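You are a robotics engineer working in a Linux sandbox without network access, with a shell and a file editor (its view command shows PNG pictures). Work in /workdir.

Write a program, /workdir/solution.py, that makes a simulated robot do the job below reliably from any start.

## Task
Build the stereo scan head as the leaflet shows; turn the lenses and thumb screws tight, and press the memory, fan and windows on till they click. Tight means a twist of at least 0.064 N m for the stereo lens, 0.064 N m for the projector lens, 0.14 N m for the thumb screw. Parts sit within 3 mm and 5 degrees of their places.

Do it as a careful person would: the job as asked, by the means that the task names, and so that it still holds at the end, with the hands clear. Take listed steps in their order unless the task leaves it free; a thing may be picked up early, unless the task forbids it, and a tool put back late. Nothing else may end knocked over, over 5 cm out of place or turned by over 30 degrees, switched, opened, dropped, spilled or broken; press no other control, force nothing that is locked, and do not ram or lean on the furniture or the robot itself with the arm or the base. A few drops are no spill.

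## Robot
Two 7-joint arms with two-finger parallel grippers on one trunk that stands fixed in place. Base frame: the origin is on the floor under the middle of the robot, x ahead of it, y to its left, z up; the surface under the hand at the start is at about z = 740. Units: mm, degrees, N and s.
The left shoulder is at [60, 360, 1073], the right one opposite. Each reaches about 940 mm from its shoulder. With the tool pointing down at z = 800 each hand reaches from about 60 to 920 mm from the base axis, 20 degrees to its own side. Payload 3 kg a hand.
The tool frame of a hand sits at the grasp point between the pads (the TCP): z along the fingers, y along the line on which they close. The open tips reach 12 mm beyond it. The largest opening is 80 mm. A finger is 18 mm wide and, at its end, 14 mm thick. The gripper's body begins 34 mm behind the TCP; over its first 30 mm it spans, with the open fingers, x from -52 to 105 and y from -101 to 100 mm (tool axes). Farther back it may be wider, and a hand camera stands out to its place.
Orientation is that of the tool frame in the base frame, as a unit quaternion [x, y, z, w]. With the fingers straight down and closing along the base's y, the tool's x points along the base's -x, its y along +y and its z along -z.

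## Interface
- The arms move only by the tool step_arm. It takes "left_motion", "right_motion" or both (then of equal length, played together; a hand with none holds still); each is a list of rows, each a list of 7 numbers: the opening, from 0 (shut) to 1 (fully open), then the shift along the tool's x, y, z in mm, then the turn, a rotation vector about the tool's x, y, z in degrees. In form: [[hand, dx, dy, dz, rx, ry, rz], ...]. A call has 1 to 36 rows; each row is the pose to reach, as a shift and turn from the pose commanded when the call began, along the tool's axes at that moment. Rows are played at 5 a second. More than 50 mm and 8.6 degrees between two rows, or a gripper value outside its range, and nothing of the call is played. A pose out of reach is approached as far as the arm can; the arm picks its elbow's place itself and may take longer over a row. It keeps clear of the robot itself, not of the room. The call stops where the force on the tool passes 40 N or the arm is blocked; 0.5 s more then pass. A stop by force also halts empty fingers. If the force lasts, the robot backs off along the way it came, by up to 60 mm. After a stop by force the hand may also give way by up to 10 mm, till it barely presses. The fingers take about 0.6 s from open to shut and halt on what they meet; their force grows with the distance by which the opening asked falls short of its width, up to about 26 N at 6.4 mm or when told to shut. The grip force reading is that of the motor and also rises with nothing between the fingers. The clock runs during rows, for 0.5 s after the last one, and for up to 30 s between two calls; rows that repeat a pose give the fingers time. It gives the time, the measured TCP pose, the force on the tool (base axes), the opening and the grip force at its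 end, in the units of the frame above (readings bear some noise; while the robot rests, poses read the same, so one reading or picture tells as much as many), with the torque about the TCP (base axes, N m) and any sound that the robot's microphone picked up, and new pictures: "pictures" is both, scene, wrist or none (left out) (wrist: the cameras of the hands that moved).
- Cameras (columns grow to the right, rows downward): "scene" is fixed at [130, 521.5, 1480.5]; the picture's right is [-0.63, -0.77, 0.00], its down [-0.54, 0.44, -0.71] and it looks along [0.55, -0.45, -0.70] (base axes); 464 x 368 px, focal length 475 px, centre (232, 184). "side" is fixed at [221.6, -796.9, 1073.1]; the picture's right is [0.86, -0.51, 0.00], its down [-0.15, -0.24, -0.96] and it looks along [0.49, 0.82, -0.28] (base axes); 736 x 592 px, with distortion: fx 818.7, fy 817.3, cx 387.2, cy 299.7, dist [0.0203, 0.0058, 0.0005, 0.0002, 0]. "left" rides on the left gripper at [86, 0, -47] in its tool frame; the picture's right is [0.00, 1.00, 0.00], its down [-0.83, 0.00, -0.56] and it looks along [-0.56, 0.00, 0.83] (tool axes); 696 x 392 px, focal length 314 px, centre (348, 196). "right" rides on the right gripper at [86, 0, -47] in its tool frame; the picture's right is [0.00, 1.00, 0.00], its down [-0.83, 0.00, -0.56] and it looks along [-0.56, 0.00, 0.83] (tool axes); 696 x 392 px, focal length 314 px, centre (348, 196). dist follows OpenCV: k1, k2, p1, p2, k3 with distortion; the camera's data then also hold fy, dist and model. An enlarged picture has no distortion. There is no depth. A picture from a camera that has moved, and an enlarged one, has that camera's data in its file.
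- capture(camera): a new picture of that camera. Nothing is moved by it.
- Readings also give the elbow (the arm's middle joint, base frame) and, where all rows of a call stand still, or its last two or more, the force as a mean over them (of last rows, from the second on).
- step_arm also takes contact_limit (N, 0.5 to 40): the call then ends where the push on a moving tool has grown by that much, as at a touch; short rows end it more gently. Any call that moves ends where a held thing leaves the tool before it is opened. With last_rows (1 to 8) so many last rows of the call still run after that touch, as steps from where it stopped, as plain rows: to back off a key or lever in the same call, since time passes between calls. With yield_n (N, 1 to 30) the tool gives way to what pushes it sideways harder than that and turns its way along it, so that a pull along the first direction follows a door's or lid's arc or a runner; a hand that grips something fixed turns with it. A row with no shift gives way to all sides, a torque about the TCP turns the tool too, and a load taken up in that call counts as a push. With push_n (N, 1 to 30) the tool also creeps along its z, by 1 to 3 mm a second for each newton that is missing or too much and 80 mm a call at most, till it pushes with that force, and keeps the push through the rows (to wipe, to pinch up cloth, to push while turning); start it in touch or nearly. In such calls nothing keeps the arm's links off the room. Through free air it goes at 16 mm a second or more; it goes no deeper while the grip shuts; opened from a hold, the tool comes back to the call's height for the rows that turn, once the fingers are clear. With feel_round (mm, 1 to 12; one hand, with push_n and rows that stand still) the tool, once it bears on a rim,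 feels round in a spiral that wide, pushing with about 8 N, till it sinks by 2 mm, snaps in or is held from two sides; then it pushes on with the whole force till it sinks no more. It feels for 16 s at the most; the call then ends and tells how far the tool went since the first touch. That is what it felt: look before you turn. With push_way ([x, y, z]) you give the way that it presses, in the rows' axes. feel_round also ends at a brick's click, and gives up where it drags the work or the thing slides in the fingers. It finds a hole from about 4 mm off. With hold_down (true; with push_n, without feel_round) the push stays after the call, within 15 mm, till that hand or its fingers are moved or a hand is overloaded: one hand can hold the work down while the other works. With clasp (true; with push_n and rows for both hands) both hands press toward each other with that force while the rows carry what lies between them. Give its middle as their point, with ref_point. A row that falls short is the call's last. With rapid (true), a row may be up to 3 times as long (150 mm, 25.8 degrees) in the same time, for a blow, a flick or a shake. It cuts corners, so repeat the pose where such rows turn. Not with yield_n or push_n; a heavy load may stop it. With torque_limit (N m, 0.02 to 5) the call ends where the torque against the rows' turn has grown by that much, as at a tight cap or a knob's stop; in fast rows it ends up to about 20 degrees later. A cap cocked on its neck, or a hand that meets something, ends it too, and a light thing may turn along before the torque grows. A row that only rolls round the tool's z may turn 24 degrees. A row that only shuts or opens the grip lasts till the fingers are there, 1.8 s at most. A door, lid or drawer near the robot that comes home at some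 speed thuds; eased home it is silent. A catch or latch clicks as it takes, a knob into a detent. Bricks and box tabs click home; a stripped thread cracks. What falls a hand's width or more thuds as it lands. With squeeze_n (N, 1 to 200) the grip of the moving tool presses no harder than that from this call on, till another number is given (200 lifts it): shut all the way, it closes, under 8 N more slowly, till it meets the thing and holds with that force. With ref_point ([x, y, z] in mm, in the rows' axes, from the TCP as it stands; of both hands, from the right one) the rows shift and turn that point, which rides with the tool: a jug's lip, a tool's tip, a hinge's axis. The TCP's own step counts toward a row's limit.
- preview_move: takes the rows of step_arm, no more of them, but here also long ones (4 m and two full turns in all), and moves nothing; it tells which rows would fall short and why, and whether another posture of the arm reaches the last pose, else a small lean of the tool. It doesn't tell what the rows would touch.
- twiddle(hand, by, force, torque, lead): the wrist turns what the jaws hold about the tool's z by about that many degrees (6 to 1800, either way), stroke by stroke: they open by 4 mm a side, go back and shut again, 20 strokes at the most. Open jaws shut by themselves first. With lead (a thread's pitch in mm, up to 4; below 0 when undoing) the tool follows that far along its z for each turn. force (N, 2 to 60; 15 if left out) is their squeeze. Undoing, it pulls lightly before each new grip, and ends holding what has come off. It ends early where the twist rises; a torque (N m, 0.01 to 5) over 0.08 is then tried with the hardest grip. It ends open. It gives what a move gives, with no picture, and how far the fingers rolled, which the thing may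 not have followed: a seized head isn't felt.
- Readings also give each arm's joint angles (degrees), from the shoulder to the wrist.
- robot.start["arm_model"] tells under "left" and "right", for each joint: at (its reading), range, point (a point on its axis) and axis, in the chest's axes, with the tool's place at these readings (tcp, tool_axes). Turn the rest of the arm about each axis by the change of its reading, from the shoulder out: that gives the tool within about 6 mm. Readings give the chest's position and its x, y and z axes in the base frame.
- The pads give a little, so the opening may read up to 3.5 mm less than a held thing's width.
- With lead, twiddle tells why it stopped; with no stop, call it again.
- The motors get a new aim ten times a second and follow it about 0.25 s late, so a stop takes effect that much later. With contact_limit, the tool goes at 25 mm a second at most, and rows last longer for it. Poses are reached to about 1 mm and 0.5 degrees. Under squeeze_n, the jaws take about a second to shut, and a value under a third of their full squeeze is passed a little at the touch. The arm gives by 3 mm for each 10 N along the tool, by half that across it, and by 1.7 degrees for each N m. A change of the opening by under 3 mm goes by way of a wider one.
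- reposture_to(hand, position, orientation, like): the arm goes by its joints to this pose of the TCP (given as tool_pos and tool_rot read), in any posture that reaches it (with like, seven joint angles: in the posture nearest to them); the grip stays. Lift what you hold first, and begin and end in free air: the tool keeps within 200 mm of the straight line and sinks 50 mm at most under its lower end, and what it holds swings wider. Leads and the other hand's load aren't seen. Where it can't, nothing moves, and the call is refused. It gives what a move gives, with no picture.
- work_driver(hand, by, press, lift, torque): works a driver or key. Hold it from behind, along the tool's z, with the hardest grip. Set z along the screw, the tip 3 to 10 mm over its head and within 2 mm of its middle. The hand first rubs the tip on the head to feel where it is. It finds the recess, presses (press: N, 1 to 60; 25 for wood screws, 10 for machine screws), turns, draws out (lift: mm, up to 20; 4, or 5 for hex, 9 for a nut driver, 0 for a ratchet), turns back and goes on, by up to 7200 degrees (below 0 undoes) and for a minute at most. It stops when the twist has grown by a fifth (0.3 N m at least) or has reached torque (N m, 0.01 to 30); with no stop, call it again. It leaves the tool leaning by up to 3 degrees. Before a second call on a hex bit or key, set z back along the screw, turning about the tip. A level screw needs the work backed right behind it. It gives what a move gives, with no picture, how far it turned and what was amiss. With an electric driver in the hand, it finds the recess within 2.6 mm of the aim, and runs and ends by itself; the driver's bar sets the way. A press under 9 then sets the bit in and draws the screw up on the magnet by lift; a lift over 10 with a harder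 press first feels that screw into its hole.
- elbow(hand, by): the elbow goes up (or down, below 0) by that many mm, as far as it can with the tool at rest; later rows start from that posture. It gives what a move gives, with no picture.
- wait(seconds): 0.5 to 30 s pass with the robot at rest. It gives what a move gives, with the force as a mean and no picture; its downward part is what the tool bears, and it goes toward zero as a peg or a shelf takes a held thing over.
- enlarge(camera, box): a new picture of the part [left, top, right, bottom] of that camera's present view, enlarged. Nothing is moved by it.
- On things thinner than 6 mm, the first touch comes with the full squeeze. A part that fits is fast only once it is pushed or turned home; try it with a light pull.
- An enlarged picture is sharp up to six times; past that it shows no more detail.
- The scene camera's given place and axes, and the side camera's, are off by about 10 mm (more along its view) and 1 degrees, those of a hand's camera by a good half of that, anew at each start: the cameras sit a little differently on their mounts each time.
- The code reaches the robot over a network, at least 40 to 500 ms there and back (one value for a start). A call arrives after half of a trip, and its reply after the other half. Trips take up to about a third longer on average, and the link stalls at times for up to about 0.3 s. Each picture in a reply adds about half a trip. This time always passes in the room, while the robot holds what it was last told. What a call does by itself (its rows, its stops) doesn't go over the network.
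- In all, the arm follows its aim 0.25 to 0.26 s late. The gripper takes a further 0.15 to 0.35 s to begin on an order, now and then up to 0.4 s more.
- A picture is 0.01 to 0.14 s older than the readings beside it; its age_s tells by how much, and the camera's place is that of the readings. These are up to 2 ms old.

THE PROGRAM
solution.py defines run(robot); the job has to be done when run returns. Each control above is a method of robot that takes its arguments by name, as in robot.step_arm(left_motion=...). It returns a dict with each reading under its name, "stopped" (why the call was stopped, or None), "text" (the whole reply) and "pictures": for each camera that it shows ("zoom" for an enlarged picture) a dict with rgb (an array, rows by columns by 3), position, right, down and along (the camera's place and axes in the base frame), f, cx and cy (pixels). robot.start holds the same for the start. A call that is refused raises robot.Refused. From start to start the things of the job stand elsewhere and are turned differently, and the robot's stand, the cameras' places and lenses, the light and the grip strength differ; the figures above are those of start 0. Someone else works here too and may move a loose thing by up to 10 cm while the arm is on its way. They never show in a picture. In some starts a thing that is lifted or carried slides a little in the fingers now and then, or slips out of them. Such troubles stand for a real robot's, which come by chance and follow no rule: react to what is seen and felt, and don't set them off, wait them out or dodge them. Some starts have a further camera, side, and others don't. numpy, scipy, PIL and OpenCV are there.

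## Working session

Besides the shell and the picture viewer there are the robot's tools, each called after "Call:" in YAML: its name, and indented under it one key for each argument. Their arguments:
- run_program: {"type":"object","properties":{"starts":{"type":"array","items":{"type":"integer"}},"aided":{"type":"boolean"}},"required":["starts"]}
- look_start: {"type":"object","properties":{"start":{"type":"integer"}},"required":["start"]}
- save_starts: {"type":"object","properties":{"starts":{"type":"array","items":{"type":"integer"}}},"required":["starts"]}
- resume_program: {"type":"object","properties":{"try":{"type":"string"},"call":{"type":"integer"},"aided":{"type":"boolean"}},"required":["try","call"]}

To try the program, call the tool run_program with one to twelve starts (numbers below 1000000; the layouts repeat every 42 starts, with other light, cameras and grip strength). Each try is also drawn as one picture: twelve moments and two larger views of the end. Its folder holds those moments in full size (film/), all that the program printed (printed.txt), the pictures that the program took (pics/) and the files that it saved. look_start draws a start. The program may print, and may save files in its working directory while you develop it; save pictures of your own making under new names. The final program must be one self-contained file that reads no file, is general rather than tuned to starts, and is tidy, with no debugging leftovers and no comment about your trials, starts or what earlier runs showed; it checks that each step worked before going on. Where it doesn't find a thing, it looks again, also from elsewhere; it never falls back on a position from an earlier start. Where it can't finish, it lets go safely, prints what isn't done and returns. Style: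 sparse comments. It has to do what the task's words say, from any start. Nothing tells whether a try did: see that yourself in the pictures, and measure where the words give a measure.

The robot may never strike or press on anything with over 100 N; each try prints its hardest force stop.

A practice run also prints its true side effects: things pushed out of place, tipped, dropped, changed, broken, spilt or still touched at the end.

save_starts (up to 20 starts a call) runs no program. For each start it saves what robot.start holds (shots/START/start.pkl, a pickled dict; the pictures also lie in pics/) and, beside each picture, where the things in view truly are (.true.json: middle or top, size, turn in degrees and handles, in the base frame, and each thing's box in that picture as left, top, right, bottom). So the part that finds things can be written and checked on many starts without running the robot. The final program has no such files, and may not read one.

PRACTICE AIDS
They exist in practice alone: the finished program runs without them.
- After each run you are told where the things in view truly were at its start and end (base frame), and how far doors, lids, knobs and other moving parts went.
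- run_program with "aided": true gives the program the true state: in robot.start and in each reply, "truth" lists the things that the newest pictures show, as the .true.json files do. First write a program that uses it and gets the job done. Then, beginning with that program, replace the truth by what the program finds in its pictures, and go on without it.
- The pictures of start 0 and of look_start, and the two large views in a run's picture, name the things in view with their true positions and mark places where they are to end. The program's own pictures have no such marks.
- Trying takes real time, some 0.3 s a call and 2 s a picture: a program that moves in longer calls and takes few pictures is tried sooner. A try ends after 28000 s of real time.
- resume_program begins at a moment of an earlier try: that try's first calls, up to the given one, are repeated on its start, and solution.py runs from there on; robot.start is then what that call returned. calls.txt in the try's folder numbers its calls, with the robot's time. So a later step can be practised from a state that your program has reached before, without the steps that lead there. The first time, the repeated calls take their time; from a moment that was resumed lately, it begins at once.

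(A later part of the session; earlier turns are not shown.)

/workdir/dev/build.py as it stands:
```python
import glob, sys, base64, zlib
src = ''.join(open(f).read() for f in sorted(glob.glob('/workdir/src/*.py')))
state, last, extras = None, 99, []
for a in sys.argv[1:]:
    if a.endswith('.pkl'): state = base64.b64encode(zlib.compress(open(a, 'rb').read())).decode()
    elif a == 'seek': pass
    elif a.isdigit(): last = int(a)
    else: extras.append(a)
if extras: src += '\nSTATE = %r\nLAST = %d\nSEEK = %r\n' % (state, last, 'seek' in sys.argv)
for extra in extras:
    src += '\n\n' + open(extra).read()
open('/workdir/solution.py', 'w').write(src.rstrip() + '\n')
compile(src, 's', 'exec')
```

Call:
run_program:
  starts: [32,33,34,35,36,37,38,39,40,41]

```text
start 32: the program ran to its end; ended at 2367 s after 825 calls; force stops 0; side effects: none; picture: runs/043_start32/film.png
truly, at the start (base frame, mm): scanner chassis middle [670.0, 21.0, 782.0], turned -87.0 degrees; processor board middle [778.0, 187.0, 746.0], turned -91.0 degrees; copper heat sink middle [560.0, 240.0, 750.0], turned -91.0 degrees; camera module middle [602.0, -263.0, 756.0], turned -107.0 degrees; camera module middle [526.0, -282.0, 756.0], turned -96.0 degrees; pattern projector middle [580.0, -393.0, 755.0], turned -63.0 degrees; stripe slide middle [657.0, -426.0, 748.0], turned -64.0 degrees; texture camera middle [656.0, -221.0, 768.0], turned -79.0 degrees; drying cartridge middle [808.0, -363.0, 755.0], turned -76.0 degrees; scanner cover middle [830.0, -85.0, 776.0], turned -83.0 degrees; cooling fan middle [568.0, 295.0, 746.0], turned -53.0 degrees; memory module middle [929.0, 267.0, 770.0], turned -51.0 degrees; stereo lens middle [526.0, -173.0,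 757.0], turned -125.0 degrees; stereo lens middle [682.0, -344.0, 757.0], turned -100.0 degrees; projector lens middle [709.0, -230.0, 757.0], turned -104.0 degrees; thumb screw middle [881.0, 326.0, 758.0], turned -51.0 degrees
truly, at the end (base frame, mm): scanner chassis middle [668.0, 20.0, 782.0], turned -87.0 degrees; processor board middle [665.0, 83.0, 771.0], turned -87.0 degrees; copper heat sink middle [665.0, 96.0, 779.0], turned -87.0 degrees; camera module middle [662.0, 145.0, 772.0], turned -87.0 degrees; camera module middle [675.0, -104.0, 772.0], turned -87.0 degrees; pattern projector middle [670.0, 3.0, 771.0], turned -87.0 degrees; stripe slide middle [670.0, 3.0, 787.0], turned -85.0 degrees; texture camera middle [671.0, -37.0, 784.0], turned -87.0 degrees; drying cartridge middle [673.0, -68.0, 771.0], turned -44.0 degrees; scanner cover middle [668.0, 21.0, 792.0], turned -87.0 degrees; cooling fan middle [665.0, 96.0, 791.0], turned -87.0 degrees; memory module middle [667.0, 61.0, 778.0], turned -87.0 degrees; stereo lens middle [662.0, 145.0, 801.0], turned -105.0 degrees; stereo lens middle [675.0, -104.0, 801.0], turned -67.0 degrees; projector lens middle [670.0, 3.0, 797.0], turned -11.0 degrees; thumb screw middle [660.0, 190.0, 829.0], turned -12.0 degrees
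Looking again, because the fingers met something at the memory module.
Looking again, because the thumb screw has left the fingers.
Looking again, because the thumb screw has left the fingers.
Looking again, because the thumb screw has left the fingers.
The scan head is built.

start 33: the program ran to its end; ended at 1228 s after 455 calls; force stops 0; side effects: none; picture: runs/043_start33/film.png
truly, at the start (base frame, mm): scanner chassis middle [705.0, 10.0, 782.0], turned -96.0 degrees; processor board middle [682.0, 287.0, 746.0], turned -64.0 degrees; copper heat sink middle [588.0, 235.0, 750.0], turned -88.0 degrees; camera module middle [581.0, -139.0, 756.0], turned -119.0 degrees; camera module middle [568.0, -231.0, 756.0], turned -70.0 degrees; pattern projector middle [525.0, -309.0, 755.0], turned -74.0 degrees; stripe slide middle [593.0, -365.0, 748.0], turned -108.0 degrees; texture camera middle [745.0, -331.0, 768.0], turned -76.0 degrees; drying cartridge middle [715.0, -288.0, 755.0], turned -78.0 degrees; scanner cover middle [846.0, 4.0, 776.0], turned -79.0 degrees; cooling fan middle [536.0, 269.0, 746.0], turned -114.0 degrees; memory module middle [848.0, 257.0, 770.0], turned -118.0 degrees; stereo lens middle [653.0, -260.0, 757.0], turned -65.0 degrees; stereo lens middle [719.0, -243.0, 757.0], turned -105.0 degrees; projector lens middle [768.0, -225.0, 757.0], turned -87.0 degrees; thumb screw middle [884.0, 324.0, 758.0], turned -118.0 degrees
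truly, at the end (base frame, mm): scanner chassis middle [705.0, 10.0, 782.0], turned -96.0 degrees; processor board middle [712.0, 72.0, 771.0], turned -96.0 degrees; copper heat sink middle [714.0, 84.0, 779.0], turned -96.0 degrees; camera module middle [718.0, 134.0, 772.0], turned -95.0 degrees; camera module middle [691.0, -114.0, 772.0], turned -97.0 degrees; pattern projector middle [703.0, -8.0, 771.0], turned -95.0 degrees; stripe slide middle [703.0, -8.0, 787.0], turned -95.0 degrees; texture camera middle [698.0, -47.0, 784.0], turned -96.0 degrees; drying cartridge middle [695.0, -78.0, 771.0], turned -69.0 degrees; scanner cover middle [846.0, 4.0, 776.0], turned -79.0 degrees; cooling fan middle [714.0, 84.0, 791.0], turned -96.0 degrees; memory module middle [710.0, 50.0, 778.0], turned -96.0 degrees; stereo lens middle [691.0, -114.0, 801.0], turned -57.0 degrees; stereo lens middle [718.0, 134.0, 801.0], turned -95.0 degrees; projector lens middle [703.0, -8.0, 797.0], turned -32.0 degrees; thumb screw middle [884.0, 324.0, 758.0], turned -118.0 degrees
Looking again, because the processor board has left the fingers.
Looking again, because the stripe slide is not where it was.
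Stopped, because there is no way to grip the cover. Not done: cover, left screw, right screw, left red window, white window, green window, right red window

start 34: the program ran to its end; ended at 1788 s after 659 calls; force stops 0; side effects: none; picture: runs/043_start34/film.png
truly, at the start (base frame, mm): scanner chassis middle [646.0, -10.0, 782.0], turned -73.0 degrees; processor board middle [683.0, 288.0, 746.0], turned -95.0 degrees; copper heat sink middle [523.0, 217.0, 750.0], turned -116.0 degrees; camera module middle [558.0, -244.0, 756.0], turned -93.0 degrees; camera module middle [553.0, -295.0, 756.0], turned -87.0 degrees; pattern projector middle [599.0, -384.0, 755.0], turned -74.0 degrees; stripe slide middle [803.0, -334.0, 748.0], turned -121.0 degrees; texture camera middle [802.0, -234.0, 768.0], turned -97.0 degrees; drying cartridge middle [798.0, -376.0, 755.0], turned -99.0 degrees; scanner cover middle [837.0, -17.0, 776.0], turned -100.0 degrees; cooling fan middle [593.0, 306.0, 746.0], turned -72.0 degrees; memory module middle [864.0, 222.0, 770.0], turned -76.0 degrees; stereo lens middle [643.0, -261.0, 757.0], turned -86.0 degrees; stereo lens middle [680.0, -322.0, 757.0], turned -95.0 degrees; projector lens middle [728.0, -246.0, 757.0], turned -106.0 degrees; thumb screw middle [845.0, 296.0, 758.0], turned -76.0 degrees
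truly, at the end (base frame, mm): scanner chassis middle [646.0, -10.0, 782.0], turned -73.0 degrees; processor board middle [627.0, 49.0, 771.0], turned -73.0 degrees; copper heat sink middle [623.0, 62.0, 779.0], turned -73.0 degrees; camera module middle [609.0, 109.0, 772.0], turned -74.0 degrees; camera module middle [683.0, -130.0, 772.0], turned -72.0 degrees; pattern projector middle [651.0, -27.0, 771.0], turned -73.0 degrees; stripe slide middle [651.0, -27.0, 787.0], turned -72.0 degrees; texture camera middle [663.0, -66.0, 784.0], turned -74.0 degrees; drying cartridge middle [671.0, -95.0, 771.0], turned -53.0 degrees; scanner cover middle [646.0, -10.0, 792.0], turned -73.0 degrees; cooling fan middle [623.0, 62.0, 791.0], turned -73.0 degrees; memory module middle [634.0, 28.0, 779.0], turned -73.0 degrees; stereo lens middle [609.0, 109.0, 801.0], turned -55.0 degrees; stereo lens middle [683.0, -130.0, 801.0], turned -76.0 degrees; projector lens middle [651.0, -27.0, 797.0], turned -103.0 degrees; thumb screw middle [596.0, 152.0, 829.0], turned -143.0 degrees
The scan head is built.

start 35: the program ran to its end; ended at 1862 s after 669 calls; force stops 0; side effects: none; picture: runs/043_start35/film.png
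truly, at the start (base frame, mm): scanner chassis middle [681.0, -8.0, 782.0], turned -102.0 degrees; processor board middle [667.0, 303.0, 746.0], turned -84.0 degrees; copper heat sink middle [587.0, 261.0, 750.0], turned -94.0 degrees; camera module middle [530.0, -196.0, 756.0], turned -121.0 degrees; camera module middle [591.0, -267.0, 756.0], turned -94.0 degrees; pattern projector middle [520.0, -308.0, 755.0], turned -84.0 degrees; stripe slide middle [558.0, -411.0, 748.0], turned -78.0 degrees; texture camera middle [833.0, -294.0, 768.0], turned -115.0 degrees; drying cartridge middle [755.0, -354.0, 755.0], turned -87.0 degrees; scanner cover middle [832.0, -62.0, 776.0], turned -91.0 degrees; cooling fan middle [522.0, 263.0, 746.0], turned -115.0 degrees; memory module middle [848.0, 304.0, 770.0], turned -73.0 degrees; stereo lens middle [651.0, -265.0, 757.0], turned -67.0 degrees; stereo lens middle [647.0, -344.0, 757.0], turned -97.0 degrees; projector lens middle [762.0, -254.0, 757.0], turned -87.0 degrees; thumb screw middle [826.0, 377.0, 758.0], turned -73.0 degrees
truly, at the end (base frame, mm): scanner chassis middle [681.0, -8.0, 782.0], turned -102.0 degrees; processor board middle [695.0, 52.0, 771.0], turned -102.0 degrees; copper heat sink middle [698.0, 65.0, 779.0], turned -102.0 degrees; camera module middle [708.0, 114.0, 772.0], turned -102.0 degrees; camera module middle [655.0, -131.0, 772.0], turned -102.0 degrees; pattern projector middle [678.0, -26.0, 771.0], turned -102.0 degrees; stripe slide middle [678.0, -26.0, 787.0], turned -103.0 degrees; texture camera middle [669.0, -65.0, 784.0], turned -102.0 degrees; drying cartridge middle [662.0, -95.0, 771.0], turned -54.0 degrees; scanner cover middle [682.0, -9.0, 792.0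], turned -102.0 degrees; cooling fan middle [698.0, 65.0, 791.0], turned -102.0 degrees; memory module middle [690.0, 31.0, 779.0], turned -102.0 degrees; stereo lens middle [708.0, 114.0, 801.0], turned -49.0 degrees; stereo lens middle [655.0, -131.0, 801.0], turned -79.0 degrees; projector lens middle [678.0, -26.0, 797.0], turned -23.0 degrees; thumb screw middle [717.0, 158.0, 829.0], turned -146.0 degrees
The scan head is built.

start 36: the program ran to its end; ended at 2234 s after 766 calls; force stops 0; side effects: none; picture: runs/043_start36/film.png
truly, at the start (base frame, mm): scanner chassis middle [700.0, -6.0, 782.0], turned -94.0 degrees; processor board middle [568.0, 141.0, 746.0], turned -57.0 degrees; copper heat sink middle [530.0, 222.0, 750.0], turned -122.0 degrees; camera module middle [581.0, -166.0, 756.0], turned -96.0 degrees; camera module middle [601.0, -286.0, 756.0], turned -116.0 degrees; pattern projector middle [595.0, -380.0, 755.0], turned -76.0 degrees; stripe slide middle [530.0, -380.0, 748.0], turned -109.0 degrees; texture camera middle [752.0, -339.0, 768.0], turned -106.0 degrees; drying cartridge middle [828.0, -400.0, 755.0], turned -125.0 degrees; scanner cover middle [841.0, 35.0, 776.0], turned -81.0 degrees; cooling fan middle [591.0, 235.0, 746.0], turned -77.0 degrees; memory module middle [858.0, 301.0, 770.0], turned -68.0 degrees; stereo lens middle [526.0, -168.0, 757.0], turned -79.0 degrees; stereo lens middle [681.0, -317.0, 757.0], turned -84.0 degrees; projector lens middle [740.0, -256.0, 757.0], turned -109.0 degrees; thumb screw middle [829.0, 371.0, 758.0], turned -68.0 degrees
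truly, at the end (base frame, mm): scanner chassis middle [701.0, -7.0, 782.0], turned -94.0 degrees; processor board middle [705.0, 56.0, 771.0], turned -94.0 degrees; copper heat sink middle [706.0, 68.0, 779.0], turned -94.0 degrees; camera module middle [709.0, 118.0, 772.0], turned -93.0 degrees; camera module middle [693.0, -131.0, 772.0], turned -93.0 degrees; pattern projector middle [700.0, -24.0, 771.0], turned -94.0 degrees; stripe slide middle [700.0, -24.0, 787.0], turned -95.0 degrees; texture camera middle [697.0, -64.0, 784.0], turned -94.0 degrees; drying cartridge middle [695.0, -95.0, 771.0], turned -99.0 degrees; scanner cover middle [701.0, -7.0, 792.0], turned -94.0 degrees; cooling fan middle [706.0, 68.0, 791.0], turned -94.0 degrees; memory module middle [704.0, 34.0, 779.0], turned -94.0 degrees; stereo lens middle [709.0, 118.0, 801.0], turned -51.0 degrees; stereo lens middle [693.0, -131.0, 801.0], turned -42.0 degrees; projector lens middle [700.0, -24.0, 797.0], turned -110.0 degrees; thumb screw middle [711.0, 163.0, 829.0], turned -122.0 degrees
Looking again, because the camera module is not where it was.
The scan head is built.

start 37: the program ran to its end; ended at 2124 s after 705 calls; force stops 0; side effects: none; picture: runs/043_start37/film.png
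truly, at the start (base frame, mm): scanner chassis middle [685.0, -24.0, 782.0], turned -91.0 degrees; processor board middle [671.0, 274.0, 746.0], turned -83.0 degrees; copper heat sink middle [547.0, 222.0, 750.0], turned -117.0 degrees; camera module middle [652.0, -272.0, 756.0], turned -114.0 degrees; camera module middle [539.0, -231.0, 756.0], turned -107.0 degrees; pattern projector middle [543.0, -408.0, 755.0], turned -72.0 degrees; stripe slide middle [560.0, -289.0, 748.0], turned -97.0 degrees; texture camera middle [643.0, -328.0, 768.0], turned -78.0 degrees; drying cartridge middle [713.0, -399.0, 755.0], turned -75.0 degrees; scanner cover middle [821.0, -51.0, 776.0], turned -81.0 degrees; cooling fan middle [610.0, 219.0, 746.0], turned -105.0 degrees; memory module middle [784.0, 191.0, 770.0], turned -90.0 degrees; stereo lens middle [580.0, -169.0, 757.0], turned -97.0 degrees; stereo lens middle [707.0, -270.0, 757.0], turned -102.0 degrees; projector lens middle [784.0, -277.0, 757.0], turned -75.0 degrees; thumb screw middle [784.0, 267.0, 758.0], turned -90.0 degrees
truly, at the end (base frame, mm): scanner chassis middle [685.0, -25.0, 782.0], turned -91.0 degrees; processor board middle [686.0, 37.0, 771.0], turned -91.0 degrees; copper heat sink middle [686.0, 50.0, 779.0], turned -91.0 degrees; camera module middle [683.0, -150.0, 772.0], turned -90.0 degrees; camera module middle [687.0, 100.0, 772.0], turned -91.0 degrees; pattern projector middle [685.0, -42.0, 771.0], turned -91.0 degrees; stripe slide middle [685.0, -42.0, 787.0], turned -90.0 degrees; texture camera middle [684.0, -82.0, 784.0], turned -91.0 degrees; drying cartridge middle [683.0, -113.0, 771.0], turned -31.0 degrees; scanner cover middle [684.0, -25.0, 792.0],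 turned -91.0 degrees; cooling fan middle [686.0, 50.0, 791.0], turned -91.0 degrees; memory module middle [686.0, 15.0, 779.0], turned -91.0 degrees; stereo lens middle [687.0, 100.0, 801.0], turned -132.0 degrees; stereo lens middle [683.0, -150.0, 801.0], turned -87.0 degrees; projector lens middle [685.0, -42.0, 797.0], turned -59.0 degrees; thumb screw middle [688.0, 145.0, 829.0], turned -126.0 degrees
Looking again, because the pattern projector has left the fingers.
Looking again, because the stereo lens has left the fingers.
The scan head is built.

start 38: the program ran to its end; ended at 1808 s after 646 calls; force stops 0; side effects: none; picture: runs/043_start38/film.png
truly, at the start (base frame, mm): scanner chassis middle [691.0, -18.0, 782.0], turned -93.0 degrees; processor board middle [690.0, 234.0, 746.0], turned -98.0 degrees; copper heat sink middle [607.0, 155.0, 750.0], turned -112.0 degrees; camera module middle [531.0, -246.0, 756.0], turned -104.0 degrees; camera module middle [582.0, -184.0, 756.0], turned -115.0 degrees; pattern projector middle [721.0, -438.0, 755.0], turned -106.0 degrees; stripe slide middle [557.0, -334.0, 748.0], turned -76.0 degrees; texture camera middle [824.0, -307.0, 768.0], turned -93.0 degrees; drying cartridge middle [770.0, -368.0, 755.0], turned -111.0 degrees; scanner cover middle [801.0, -46.0, 776.0], turned -89.0 degrees; cooling fan middle [597.0, 234.0, 746.0], turned -57.0 degrees; memory module middle [891.0, 200.0, 770.0], turned -121.0 degrees; stereo lens middle [666.0, -264.0, 757.0], turned -105.0 degrees; stereo lens middle [674.0, -335.0, 757.0], turned -62.0 degrees; projector lens middle [777.0, -285.0, 757.0], turned -110.0 degrees; thumb screw middle [931.0, 265.0, 758.0],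 turned -121.0 degrees
truly, at the end (base frame, mm): scanner chassis middle [692.0, -18.0, 782.0], turned -93.0 degrees; processor board middle [695.0, 44.0, 771.0], turned -93.0 degrees; copper heat sink middle [696.0, 57.0, 779.0], turned -93.0 degrees; camera module middle [685.0, -143.0, 772.0], turned -93.0 degrees; camera module middle [699.0, 106.0, 772.0], turned -93.0 degrees; pattern projector middle [691.0, -36.0, 771.0], turned -93.0 degrees; stripe slide middle [691.0, -36.0, 787.0], turned -93.0 degrees; texture camera middle [688.0, -76.0, 784.0], turned -93.0 degrees; drying cartridge middle [687.0, -107.0, 771.0], turned -85.0 degrees; scanner cover middle [692.0, -18.0, 792.0], turned -93.0 degrees; cooling fan middle [696.0, 57.0, 791.0], turned -94.0 degrees; memory module middle [694.0, 22.0, 779.0], turned -93.0 degrees; stereo lens middle [699.0, 106.0, 801.0], turned -78.0 degrees; stereo lens middle [685.0, -143.0, 801.0], turned -35.0 degrees; projector lens middle [691.0, -36.0, 797.0], turned -143.0 degrees; thumb screw middle [682.0, -188.0, 829.0], turned 152.0 degrees
Looking again, because the processor board is not where it was.
The scan head is built.

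start 39: the program ran to its end; ended at 2354 s after 798 calls; force stops 0; side effects: none; picture: runs/043_start39/film.png
truly, at the start (base frame, mm): scanner chassis middle [648.0, -13.0, 782.0], turned -85.0 degrees; processor board middle [762.0, 215.0, 746.0], turned -126.0 degrees; copper heat sink middle [555.0, 249.0, 750.0], turned -62.0 degrees; camera module middle [533.0, -183.0, 756.0], turned -85.0 degrees; camera module middle [581.0, -319.0, 756.0], turned -88.0 degrees; pattern projector middle [586.0, -390.0, 755.0], turned -75.0 degrees; stripe slide middle [669.0, -276.0, 748.0], turned -79.0 degrees; texture camera middle [730.0, -248.0, 768.0], turned -98.0 degrees; drying cartridge middle [858.0, -303.0, 755.0], turned -51.0 degrees; scanner cover middle [824.0, -34.0, 776.0], turned -95.0 degrees; cooling fan middle [558.0, 317.0, 746.0], turned -85.0 degrees; memory module middle [893.0, 274.0, 770.0], turned -64.0 degrees; stereo lens middle [742.0, -117.0, 757.0], turned -56.0 degrees; stereo lens middle [674.0, -339.0, 757.0], turned -92.0 degrees; projector lens middle [794.0, -276.0, 757.0], turned -104.0 degrees; thumb screw middle [860.0, 342.0, 758.0], turned -64.0 degrees
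truly, at the end (base frame, mm): scanner chassis middle [648.0, -13.0, 782.0], turned -85.0 degrees; processor board middle [642.0, 49.0, 771.0], turned -85.0 degrees; copper heat sink middle [641.0, 61.0, 779.0], turned -85.0 degrees; camera module middle [636.0, 112.0, 772.0], turned -85.0 degrees; camera module middle [660.0, -137.0, 772.0], turned -85.0 degrees; pattern projector middle [650.0, -31.0, 771.0], turned -85.0 degrees; stripe slide middle [650.0, -31.0, 787.0], turned -85.0 degrees; texture camera middle [653.0, -70.0, 784.0], turned -85.0 degrees; drying cartridge middle [656.0, -102.0, 771.0], turned -106.0 degrees; scanner cover middle [648.0, -13.0, 792.0], turned -85.0 degrees; cooling fan middle [641.0, 61.0, 791.0], turned -85.0 degrees; memory module middle [644.0, 27.0, 779.0], turned -85.0 degrees; stereo lens middle [636.0, 112.0, 801.0], turned 25.0 degrees; stereo lens middle [660.0, -137.0, 801.0], turned -73.0 degrees; projector lens middle [650.0, -31.0, 797.0], turned -84.0 degrees; thumb screw middle [632.0, 156.0, 829.0], turned -126.0 degrees
Looking again, because the heat sink has left the fingers.
Looking again, because the cover has left the fingers.
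Looking again, because the thumb screw has left the fingers.
The scan head is built.

start 40: the program ran to its end; ended at 2109 s after 720 calls; force stops 0; side effects: none; picture: runs/043_start40/film.png
truly, at the start (base frame, mm): scanner chassis middle [658.0, -7.0, 782.0], turned -99.0 degrees; processor board middle [676.0, 280.0, 746.0], turned -93.0 degrees; copper heat sink middle [596.0, 267.0, 750.0], turned -100.0 degrees; camera module middle [533.0, -259.0, 756.0], turned -118.0 degrees; camera module middle [526.0, -326.0, 756.0], turned -63.0 degrees; pattern projector middle [599.0, -409.0, 755.0], turned -104.0 degrees; stripe slide middle [596.0, -292.0, 748.0], turned -51.0 degrees; texture camera middle [738.0, -338.0, 768.0], turned -100.0 degrees; drying cartridge middle [863.0, -389.0, 755.0], turned -74.0 degrees; scanner cover middle [831.0, 33.0, 776.0], turned -90.0 degrees; cooling fan middle [534.0, 249.0, 746.0], turned -115.0 degrees; memory module middle [823.0, 274.0, 770.0], turned -84.0 degrees; stereo lens middle [643.0, -238.0, 757.0], turned -110.0 degrees; stereo lens middle [784.0, -342.0, 757.0], turned -92.0 degrees; projector lens middle [824.0, -211.0, 757.0], turned -80.0 degrees; thumb screw middle [815.0, 350.0, 758.0], turned -84.0 degrees
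truly, at the end (base frame, mm): scanner chassis middle [658.0, -7.0, 782.0], turned -99.0 degrees; processor board middle [667.0, 54.0, 771.0], turned -99.0 degrees; copper heat sink middle [670.0, 67.0, 779.0], turned -99.0 degrees; camera module middle [677.0, 116.0, 772.0], turned -98.0 degrees; camera module middle [639.0, -130.0, 772.0], turned -98.0 degrees; pattern projector middle [655.0, -25.0, 771.0], turned -98.0 degrees; stripe slide middle [655.0, -25.0, 787.0], turned -97.0 degrees; texture camera middle [649.0, -64.0, 784.0], turned -99.0 degrees; drying cartridge middle [644.0, -95.0, 771.0], turned -113.0 degrees; scanner cover middle [658.0, -7.0, 792.0], turned -99.0 degrees; cooling fan middle [670.0, 67.0, 791.0], turned -99.0 degrees; memory module middle [664.0, 33.0, 779.0], turned -99.0 degrees; stereo lens middle [677.0, 116.0, 801.0], turned -87.0 degrees; stereo lens middle [639.0, -130.0, 801.0], turned -59.0 degrees; projector lens middle [655.0, -25.0, 797.0], turned -72.0 degrees; thumb screw middle [632.0, -175.0, 829.0], turned -163.0 degrees
The scan head is built.

start 41: the program ran to its end; ended at 1998 s after 751 calls; force stops 0; side effects: none; picture: runs/043_start41/film.png
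truly, at the start (base frame, mm): scanner chassis middle [669.0, -3.0, 782.0], turned -95.0 degrees; processor board middle [650.0, 312.0, 746.0], turned -98.0 degrees; copper heat sink middle [560.0, 223.0, 750.0], turned -102.0 degrees; camera module middle [655.0, -240.0, 756.0], turned -114.0 degrees; camera module middle [543.0, -245.0, 756.0], turned -119.0 degrees; pattern projector middle [518.0, -321.0, 755.0], turned -93.0 degrees; stripe slide middle [609.0, -299.0, 748.0], turned -80.0 degrees; texture camera middle [623.0, -350.0, 768.0], turned -96.0 degrees; drying cartridge middle [857.0, -337.0, 755.0], turned -119.0 degrees; scanner cover middle [834.0, -28.0, 776.0], turned -85.0 degrees; cooling fan middle [552.0, 319.0, 746.0], turned -73.0 degrees; memory module middle [837.0, 236.0, 770.0], turned -76.0 degrees; stereo lens middle [537.0, -132.0, 757.0], turned -124.0 degrees; stereo lens middle [710.0, -239.0, 757.0], turned -86.0 degrees; projector lens middle [821.0, -254.0, 757.0], turned -129.0 degrees; thumb screw middle [819.0, 310.0, 758.0], turned -76.0 degrees
truly, at the end (base frame, mm): scanner chassis middle [669.0, -3.0, 782.0], turned -95.0 degrees; processor board middle [674.0, 59.0, 771.0], turned -95.0 degrees; copper heat sink middle [675.0, 72.0, 779.0], turned -95.0 degrees; camera module middle [680.0, 122.0, 772.0], turned -95.0 degrees; camera module middle [658.0, -127.0, 772.0], turned -95.0 degrees; pattern projector middle [667.0, -21.0, 771.0], turned -95.0 degrees; stripe slide middle [667.0, -20.0, 787.0], turned -93.0 degrees; texture camera middle [664.0, -61.0, 784.0], turned -95.0 degrees; drying cartridge middle [661.0, -92.0, 771.0], turned -154.0 degrees; scanner cover middle [668.0, -3.0, 792.0], turned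 -95.0 degrees; cooling fan middle [675.0, 72.0, 791.0], turned -95.0 degrees; memory module middle [672.0, 37.0, 779.0], turned -95.0 degrees; stereo lens middle [680.0, 122.0, 801.0], turned -84.0 degrees; stereo lens middle [658.0, -127.0, 801.0], turned -90.0 degrees; projector lens middle [667.0, -21.0, 797.0], turned -114.0 degrees; thumb screw middle [683.0, 166.0, 829.0], turned -134.0 degrees
Looking again, because the projector lens is not where it was.
The scan head is built.
```

```bash
cd /workdir; python3 - <<'E'
import cv2, numpy as np
ims = []
for s in range(32, 42):
    a = cv2.imread('runs/043_start%d/film.png' % s)[600:1000, 68:572].copy()
    cv2.putText(a, str(s), (5, 25), 0, 0.9, (0, 0, 255), 2); ims.append(a)
ims += [ims[0] * 0] * 2
cv2.imwrite('/tmp/m.png', np.vstack([np.hstack(ims[i:i + 4]) for i in (0, 4, 8)]))
E
grep -h "^leaflet" runs/04[12]*/log.txt | sort | head -30; ls runs/043_start33 runs/043_start33/pics | head -30
```

```text
leaflet [901.38 -83.12 747.  ] -97.39
leaflet [926.44 -73.01 747.  ] -84.23
leaflet [928.31  52.59 747.  ] -98.98
leaflet [934.26 115.96 747.  ] -96.01
leaflet [934.74  48.21 747.  ] -93.59
leaflet [934.85  14.06 747.  ] -86.44
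leaflet [936.63   4.78 747.  ] -80.83
leaflet [939.46 121.83 747.  ] -86.07
leaflet [942.45  86.85 747.  ] -95.79
leaflet [943.45  25.35 747.  ] -95.08
leaflet [946.56 -16.38 747.  ] -84.02
leaflet [947.   -27.44 747.  ] -87.85
leaflet [954.3   70.25 747.  ] -77.78
leaflet [954.57  30.12 747.  ] -90.04
leaflet [955.19  84.16 747.  ] -83.90
leaflet [959.86 104.79 747.  ] -86.58
leaflet [968.53  78.06 747.  ] -85.17
leaflet [971.39 -13.6  747.  ] -93.77
leaflet [972.28 -80.42 747.  ] -105.19
leaflet [991.33 -80.95 747.  ] -83.82
leaflet [991.34  54.16 747.  ] -83.68
leaflet [995.06  84.24 747.  ] -89.31
runs/043_start33:
calls.txt
film
film.png
pics
printed.txt
solution.py

runs/043_start33/pics:
000_left.json
000_left.png
000_right.json
000_right.png
000_scene.json
000_scene.png
000_side.json
000_side.png
005_left.json
005_left.png
007_left.json
007_left.png
010_left.json
010_left.png
012_left.json
012_left.png
015_left.json
015_left.png
017_left.json
017_left.png
020_left.json
```

View /tmp/m.png

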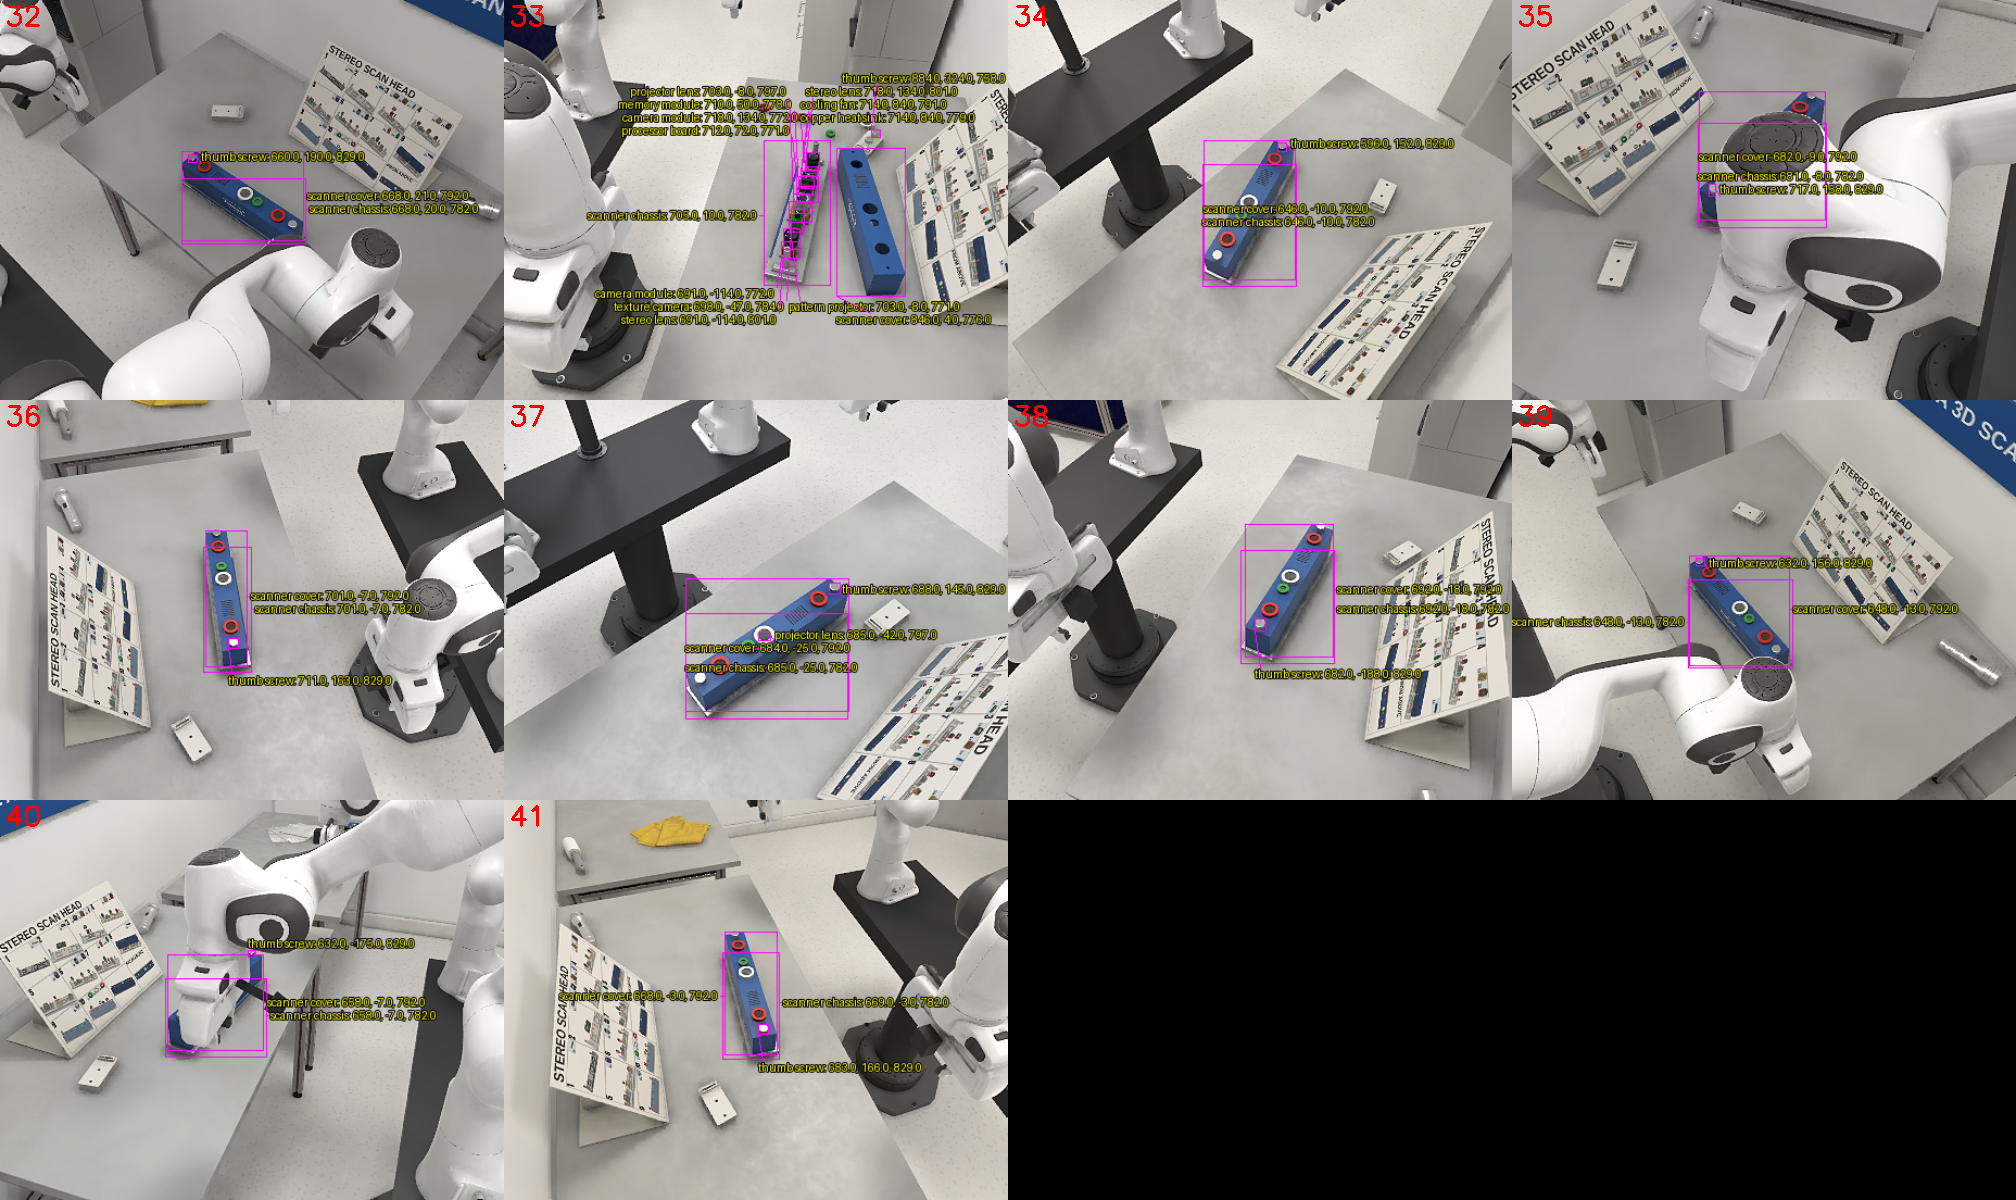

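```bash
cd /workdir && python3 dev/build.py dev/x_run.py 3; sed -n 1,8p runs/043_start32/calls.txt | cut -c1-200; grep -n -i "stopped" runs/043_start32/calls.txt | cut -c1-250 | head -20
```

```text
1 2.3 s step_arm
2 4.4 s step_arm
3 6.5 s step_arm
4 6.8 s capture
5 10.4 s step_arm
6 10.6 s capture
7 13.2 s step_arm
8 13.5 s capture
```

Call:
run_program:
  starts: [32,33,74,80,81]

```text
start 32: the program ran to its end; ended at 499 s after 206 calls; force stops 0; side effects: none; picture: runs/044_start32/film.png
truly, at the start (base frame, mm): scanner chassis middle [670.0, 21.0, 782.0], turned -87.0 degrees; processor board middle [778.0, 187.0, 746.0], turned -91.0 degrees; copper heat sink middle [560.0, 240.0, 750.0], turned -91.0 degrees; camera module middle [602.0, -263.0, 756.0], turned -107.0 degrees; camera module middle [526.0, -282.0, 756.0], turned -96.0 degrees; pattern projector middle [580.0, -393.0, 755.0], turned -63.0 degrees; stripe slide middle [657.0, -426.0, 748.0], turned -64.0 degrees; texture camera middle [656.0, -221.0, 768.0], turned -79.0 degrees; drying cartridge middle [808.0, -363.0, 755.0], turned -76.0 degrees; scanner cover middle [830.0, -85.0, 776.0], turned -83.0 degrees; cooling fan middle [568.0, 295.0, 746.0], turned -53.0 degrees; memory module middle [929.0, 267.0, 770.0], turned -51.0 degrees; stereo lens middle [526.0, -173.0, 757.0], turned -125.0 degrees; stereo lens middle [682.0, -344.0, 757.0], turned -100.0 degrees; projector lens middle [709.0, -230.0, 757.0], turned -104.0 degrees; thumb screw middle [881.0, 326.0, 758.0], turned -51.0 degrees
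truly, at the end (base frame, mm): scanner chassis middle [670.0, 21.0, 782.0], turned -87.0 degrees; processor board middle [667.0, 83.0, 771.0], turned -87.0 degrees; copper heat sink middle [666.0, 96.0, 779.0], turned -87.0 degrees; camera module middle [602.0, -263.0, 756.0], turned -107.0 degrees; camera module middle [526.0, -282.0, 756.0], turned -96.0 degrees; pattern projector middle [580.0, -393.0, 755.0], turned -63.0 degrees; stripe slide middle [657.0, -426.0, 748.0], turned -64.0 degrees; texture camera middle [656.0, -221.0, 768.0], turned -79.0 degrees; drying cartridge middle [808.0, -363.0, 755.0], turned -76.0 degrees; scanner cover middle [830.0, -85.0, 776.0], turned -83.0 degrees; cooling fan middle [568.0, 295.0, 746.0], turned -53.0 degrees; memory module middle [668.0, 61.0, 778.0], turned -88.0 degrees; stereo lens middle [526.0, -173.0, 757.0], turned -125.0 degrees; stereo lens middle [682.0, -344.0, 757.0], turned -100.0 degrees; projector lens middle [709.0, -230.0, 757.0], turned -104.0 degrees; thumb screw middle [881.0, 326.0, 758.0], turned -51.0 degrees
Looking again, because the processor board is not where it was.
Looking again, because the fingers met something at the memory module.

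start 33: the program ran to its end; ended at 338 s after 147 calls; force stops 0; side effects: none; picture: runs/044_start33/film.png
truly, at the start (base frame, mm): scanner chassis middle [705.0, 10.0, 782.0], turned -96.0 degrees; processor board middle [682.0, 287.0, 746.0], turned -64.0 degrees; copper heat sink middle [588.0, 235.0, 750.0], turned -88.0 degrees; camera module middle [581.0, -139.0, 756.0], turned -119.0 degrees; camera module middle [568.0, -231.0, 756.0], turned -70.0 degrees; pattern projector middle [525.0, -309.0, 755.0], turned -74.0 degrees; stripe slide middle [593.0, -365.0, 748.0], turned -108.0 degrees; texture camera middle [745.0, -331.0, 768.0], turned -76.0 degrees; drying cartridge middle [715.0, -288.0, 755.0], turned -78.0 degrees; scanner cover middle [846.0, 4.0, 776.0], turned -79.0 degrees; cooling fan middle [536.0, 269.0, 746.0], turned -114.0 degrees; memory module middle [848.0, 257.0, 770.0], turned -118.0 degrees; stereo lens middle [653.0, -260.0, 757.0], turned -65.0 degrees; stereo lens middle [719.0, -243.0, 757.0], turned -105.0 degrees; projector lens middle [768.0, -225.0, 757.0], turned -87.0 degrees; thumb screw middle [884.0, 324.0, 758.0], turned -118.0 degrees
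truly, at the end (base frame, mm): scanner chassis middle [705.0, 10.0, 782.0], turned -96.0 degrees; processor board middle [712.0, 72.0, 771.0], turned -96.0 degrees; copper heat sink middle [713.0, 84.0, 779.0], turned -95.0 degrees; camera module middle [581.0, -139.0, 756.0], turned -119.0 degrees; camera module middle [568.0, -231.0, 756.0], turned -70.0 degrees; pattern projector middle [525.0, -309.0, 755.0], turned -74.0 degrees; stripe slide middle [593.0, -365.0, 748.0], turned -108.0 degrees; texture camera middle [745.0, -331.0, 768.0], turned -76.0 degrees; drying cartridge middle [715.0, -288.0, 755.0], turned -78.0 degrees; scanner cover middle [846.0, 4.0, 776.0], turned -79.0 degrees; cooling fan middle [536.0, 269.0, 746.0], turned -114.0 degrees; memory module middle [709.0, 50.0, 778.0], turned -96.0 degrees; stereo lens middle [653.0, -260.0, 757.0], turned -65.0 degrees; stereo lens middle [719.0, -243.0, 757.0], turned -105.0 degrees; projector lens middle [768.0, -225.0, 757.0], turned -87.0 degrees; thumb screw middle [884.0, 324.0, 758.0], turned -118.0 degrees
Looking again, because the processor board is not where it was.

start 74: the program ran to its end; ended at 363 s after 171 calls; force stops 0; side effects: none; picture: runs/044_start74/film.png
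truly, at the start (base frame, mm): scanner chassis middle [670.0, 21.0, 782.0], turned -87.0 degrees; processor board middle [778.0, 187.0, 746.0], turned -91.0 degrees; copper heat sink middle [560.0, 240.0, 750.0], turned -91.0 degrees; camera module middle [602.0, -263.0, 756.0], turned -107.0 degrees; camera module middle [526.0, -282.0, 756.0], turned -96.0 degrees; pattern projector middle [580.0, -393.0, 755.0], turned -63.0 degrees; stripe slide middle [657.0, -426.0, 748.0], turned -64.0 degrees; texture camera middle [656.0, -221.0, 768.0], turned -79.0 degrees; drying cartridge middle [808.0, -363.0, 755.0], turned -76.0 degrees; scanner cover middle [830.0, -85.0, 776.0], turned -83.0 degrees; cooling fan middle [568.0, 295.0, 746.0], turned -53.0 degrees; memory module middle [929.0, 267.0, 770.0], turned -51.0 degrees; stereo lens middle [526.0, -173.0, 757.0], turned -125.0 degrees; stereo lens middle [682.0, -344.0, 757.0], turned -100.0 degrees; projector lens middle [709.0, -230.0, 757.0], turned -104.0 degrees; thumb screw middle [881.0, 326.0, 758.0], turned -51.0 degrees
truly, at the end (base frame, mm): scanner chassis middle [669.0, 21.0, 782.0], turned -87.0 degrees; processor board middle [665.0, 83.0, 771.0], turned -87.0 degrees; copper heat sink middle [665.0, 97.0, 779.0], turned -87.0 degrees; camera module middle [602.0, -263.0, 756.0], turned -107.0 degrees; camera module middle [526.0, -282.0, 756.0], turned -96.0 degrees; pattern projector middle [580.0, -393.0, 755.0], turned -63.0 degrees; stripe slide middle [657.0, -426.0, 748.0], turned -64.0 degrees; texture camera middle [656.0, -221.0, 768.0], turned -79.0 degrees; drying cartridge middle [808.0, -363.0, 755.0], turned -76.0 degrees; scanner cover middle [830.0, -85.0, 776.0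], turned -83.0 degrees; cooling fan middle [568.0, 295.0, 746.0], turned -53.0 degrees; memory module middle [667.0, 61.0, 778.0], turned -87.0 degrees; stereo lens middle [526.0, -173.0, 757.0], turned -125.0 degrees; stereo lens middle [682.0, -344.0, 757.0], turned -100.0 degrees; projector lens middle [709.0, -230.0, 757.0], turned -104.0 degrees; thumb screw middle [880.0, 326.0, 758.0], turned -52.0 degrees
Looking again, because the fingers met something at the memory module.
Looking again, because the fingers met something at the memory module.

start 80: the program ran to its end; ended at 234 s after 109 calls; force stops 0; side effects: none; picture: runs/044_start80/film.png
truly, at the start (base frame, mm): scanner chassis middle [691.0, -18.0, 782.0], turned -93.0 degrees; processor board middle [690.0, 234.0, 746.0], turned -98.0 degrees; copper heat sink middle [607.0, 155.0, 750.0], turned -112.0 degrees; camera module middle [531.0, -246.0, 756.0], turned -104.0 degrees; camera module middle [582.0, -184.0, 756.0], turned -115.0 degrees; pattern projector middle [721.0, -438.0, 755.0], turned -106.0 degrees; stripe slide middle [557.0, -334.0, 748.0], turned -76.0 degrees; texture camera middle [824.0, -307.0, 768.0], turned -93.0 degrees; drying cartridge middle [770.0, -368.0, 755.0], turned -111.0 degrees; scanner cover middle [801.0, -46.0, 776.0], turned -89.0 degrees; cooling fan middle [597.0, 234.0, 746.0], turned -57.0 degrees; memory module middle [891.0, 200.0, 770.0], turned -121.0 degrees; stereo lens middle [666.0, -264.0, 757.0], turned -105.0 degrees; stereo lens middle [674.0, -335.0, 757.0], turned -62.0 degrees; projector lens middle [777.0, -285.0, 757.0], turned -110.0 degrees; thumb screw middle [931.0, 265.0, 758.0], turned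 -121.0 degrees
truly, at the end (base frame, mm): scanner chassis middle [691.0, -18.0, 782.0], turned -93.0 degrees; processor board middle [695.0, 44.0, 771.0], turned -93.0 degrees; copper heat sink middle [695.0, 58.0, 779.0], turned -94.0 degrees; camera module middle [531.0, -246.0, 756.0], turned -104.0 degrees; camera module middle [582.0, -184.0, 756.0], turned -115.0 degrees; pattern projector middle [721.0, -438.0, 755.0], turned -106.0 degrees; stripe slide middle [557.0, -334.0, 748.0], turned -76.0 degrees; texture camera middle [824.0, -307.0, 768.0], turned -93.0 degrees; drying cartridge middle [770.0, -368.0, 755.0], turned -111.0 degrees; scanner cover middle [801.0, -46.0, 776.0], turned -89.0 degrees; cooling fan middle [597.0, 234.0, 746.0], turned -57.0 degrees; memory module middle [693.0, 22.0, 778.0], turned -93.0 degrees; stereo lens middle [666.0, -264.0, 757.0], turned -105.0 degrees; stereo lens middle [674.0, -335.0, 757.0], turned -62.0 degrees; projector lens middle [777.0, -285.0, 757.0], turned -110.0 degrees; thumb screw middle [931.0, 265.0, 758.0], turned -121.0 degrees

start 81: the program ran to its end; ended at 224 s after 102 calls; force stops 0; side effects: none; picture: runs/044_start81/film.png
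truly, at the start (base frame, mm): scanner chassis middle [648.0, -13.0, 782.0], turned -85.0 degrees; processor board middle [762.0, 215.0, 746.0], turned -126.0 degrees; copper heat sink middle [555.0, 249.0, 750.0], turned -62.0 degrees; camera module middle [533.0, -183.0, 756.0], turned -85.0 degrees; camera module middle [581.0, -319.0, 756.0], turned -88.0 degrees; pattern projector middle [586.0, -390.0, 755.0], turned -75.0 degrees; stripe slide middle [669.0, -276.0, 748.0], turned -79.0 degrees; texture camera middle [730.0, -248.0, 768.0], turned -98.0 degrees; drying cartridge middle [858.0, -303.0, 755.0], turned -51.0 degrees; scanner cover middle [824.0, -34.0, 776.0], turned -95.0 degrees; cooling fan middle [558.0, 317.0, 746.0], turned -85.0 degrees; memory module middle [893.0, 274.0, 770.0], turned -64.0 degrees; stereo lens middle [742.0, -117.0, 757.0], turned -56.0 degrees; stereo lens middle [674.0, -339.0, 757.0], turned -92.0 degrees; projector lens middle [794.0, -276.0, 757.0], turned -104.0 degrees; thumb screw middle [860.0, 342.0, 758.0], turned -64.0 degrees
truly, at the end (base frame, mm): scanner chassis middle [648.0, -13.0, 782.0], turned -85.0 degrees; processor board middle [642.0, 49.0, 771.0], turned -85.0 degrees; copper heat sink middle [640.0, 62.0, 779.0], turned -85.0 degrees; camera module middle [533.0, -183.0, 756.0], turned -85.0 degrees; camera module middle [581.0, -319.0, 756.0], turned -88.0 degrees; pattern projector middle [586.0, -390.0, 755.0], turned -75.0 degrees; stripe slide middle [669.0, -276.0, 748.0], turned -79.0 degrees; texture camera middle [730.0, -248.0, 768.0], turned -98.0 degrees; drying cartridge middle [858.0, -303.0, 755.0], turned -51.0 degrees; scanner cover middle [824.0, -34.0, 776.0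], turned -95.0 degrees; cooling fan middle [558.0, 317.0, 746.0], turned -85.0 degrees; memory module middle [644.0, 27.0, 778.0], turned -84.0 degrees; stereo lens middle [742.0, -117.0, 757.0], turned -56.0 degrees; stereo lens middle [674.0, -339.0, 757.0], turned -92.0 degrees; projector lens middle [794.0, -276.0, 757.0], turned -104.0 degrees; thumb screw middle [860.0, 342.0, 758.0], turned -64.0 degrees
```

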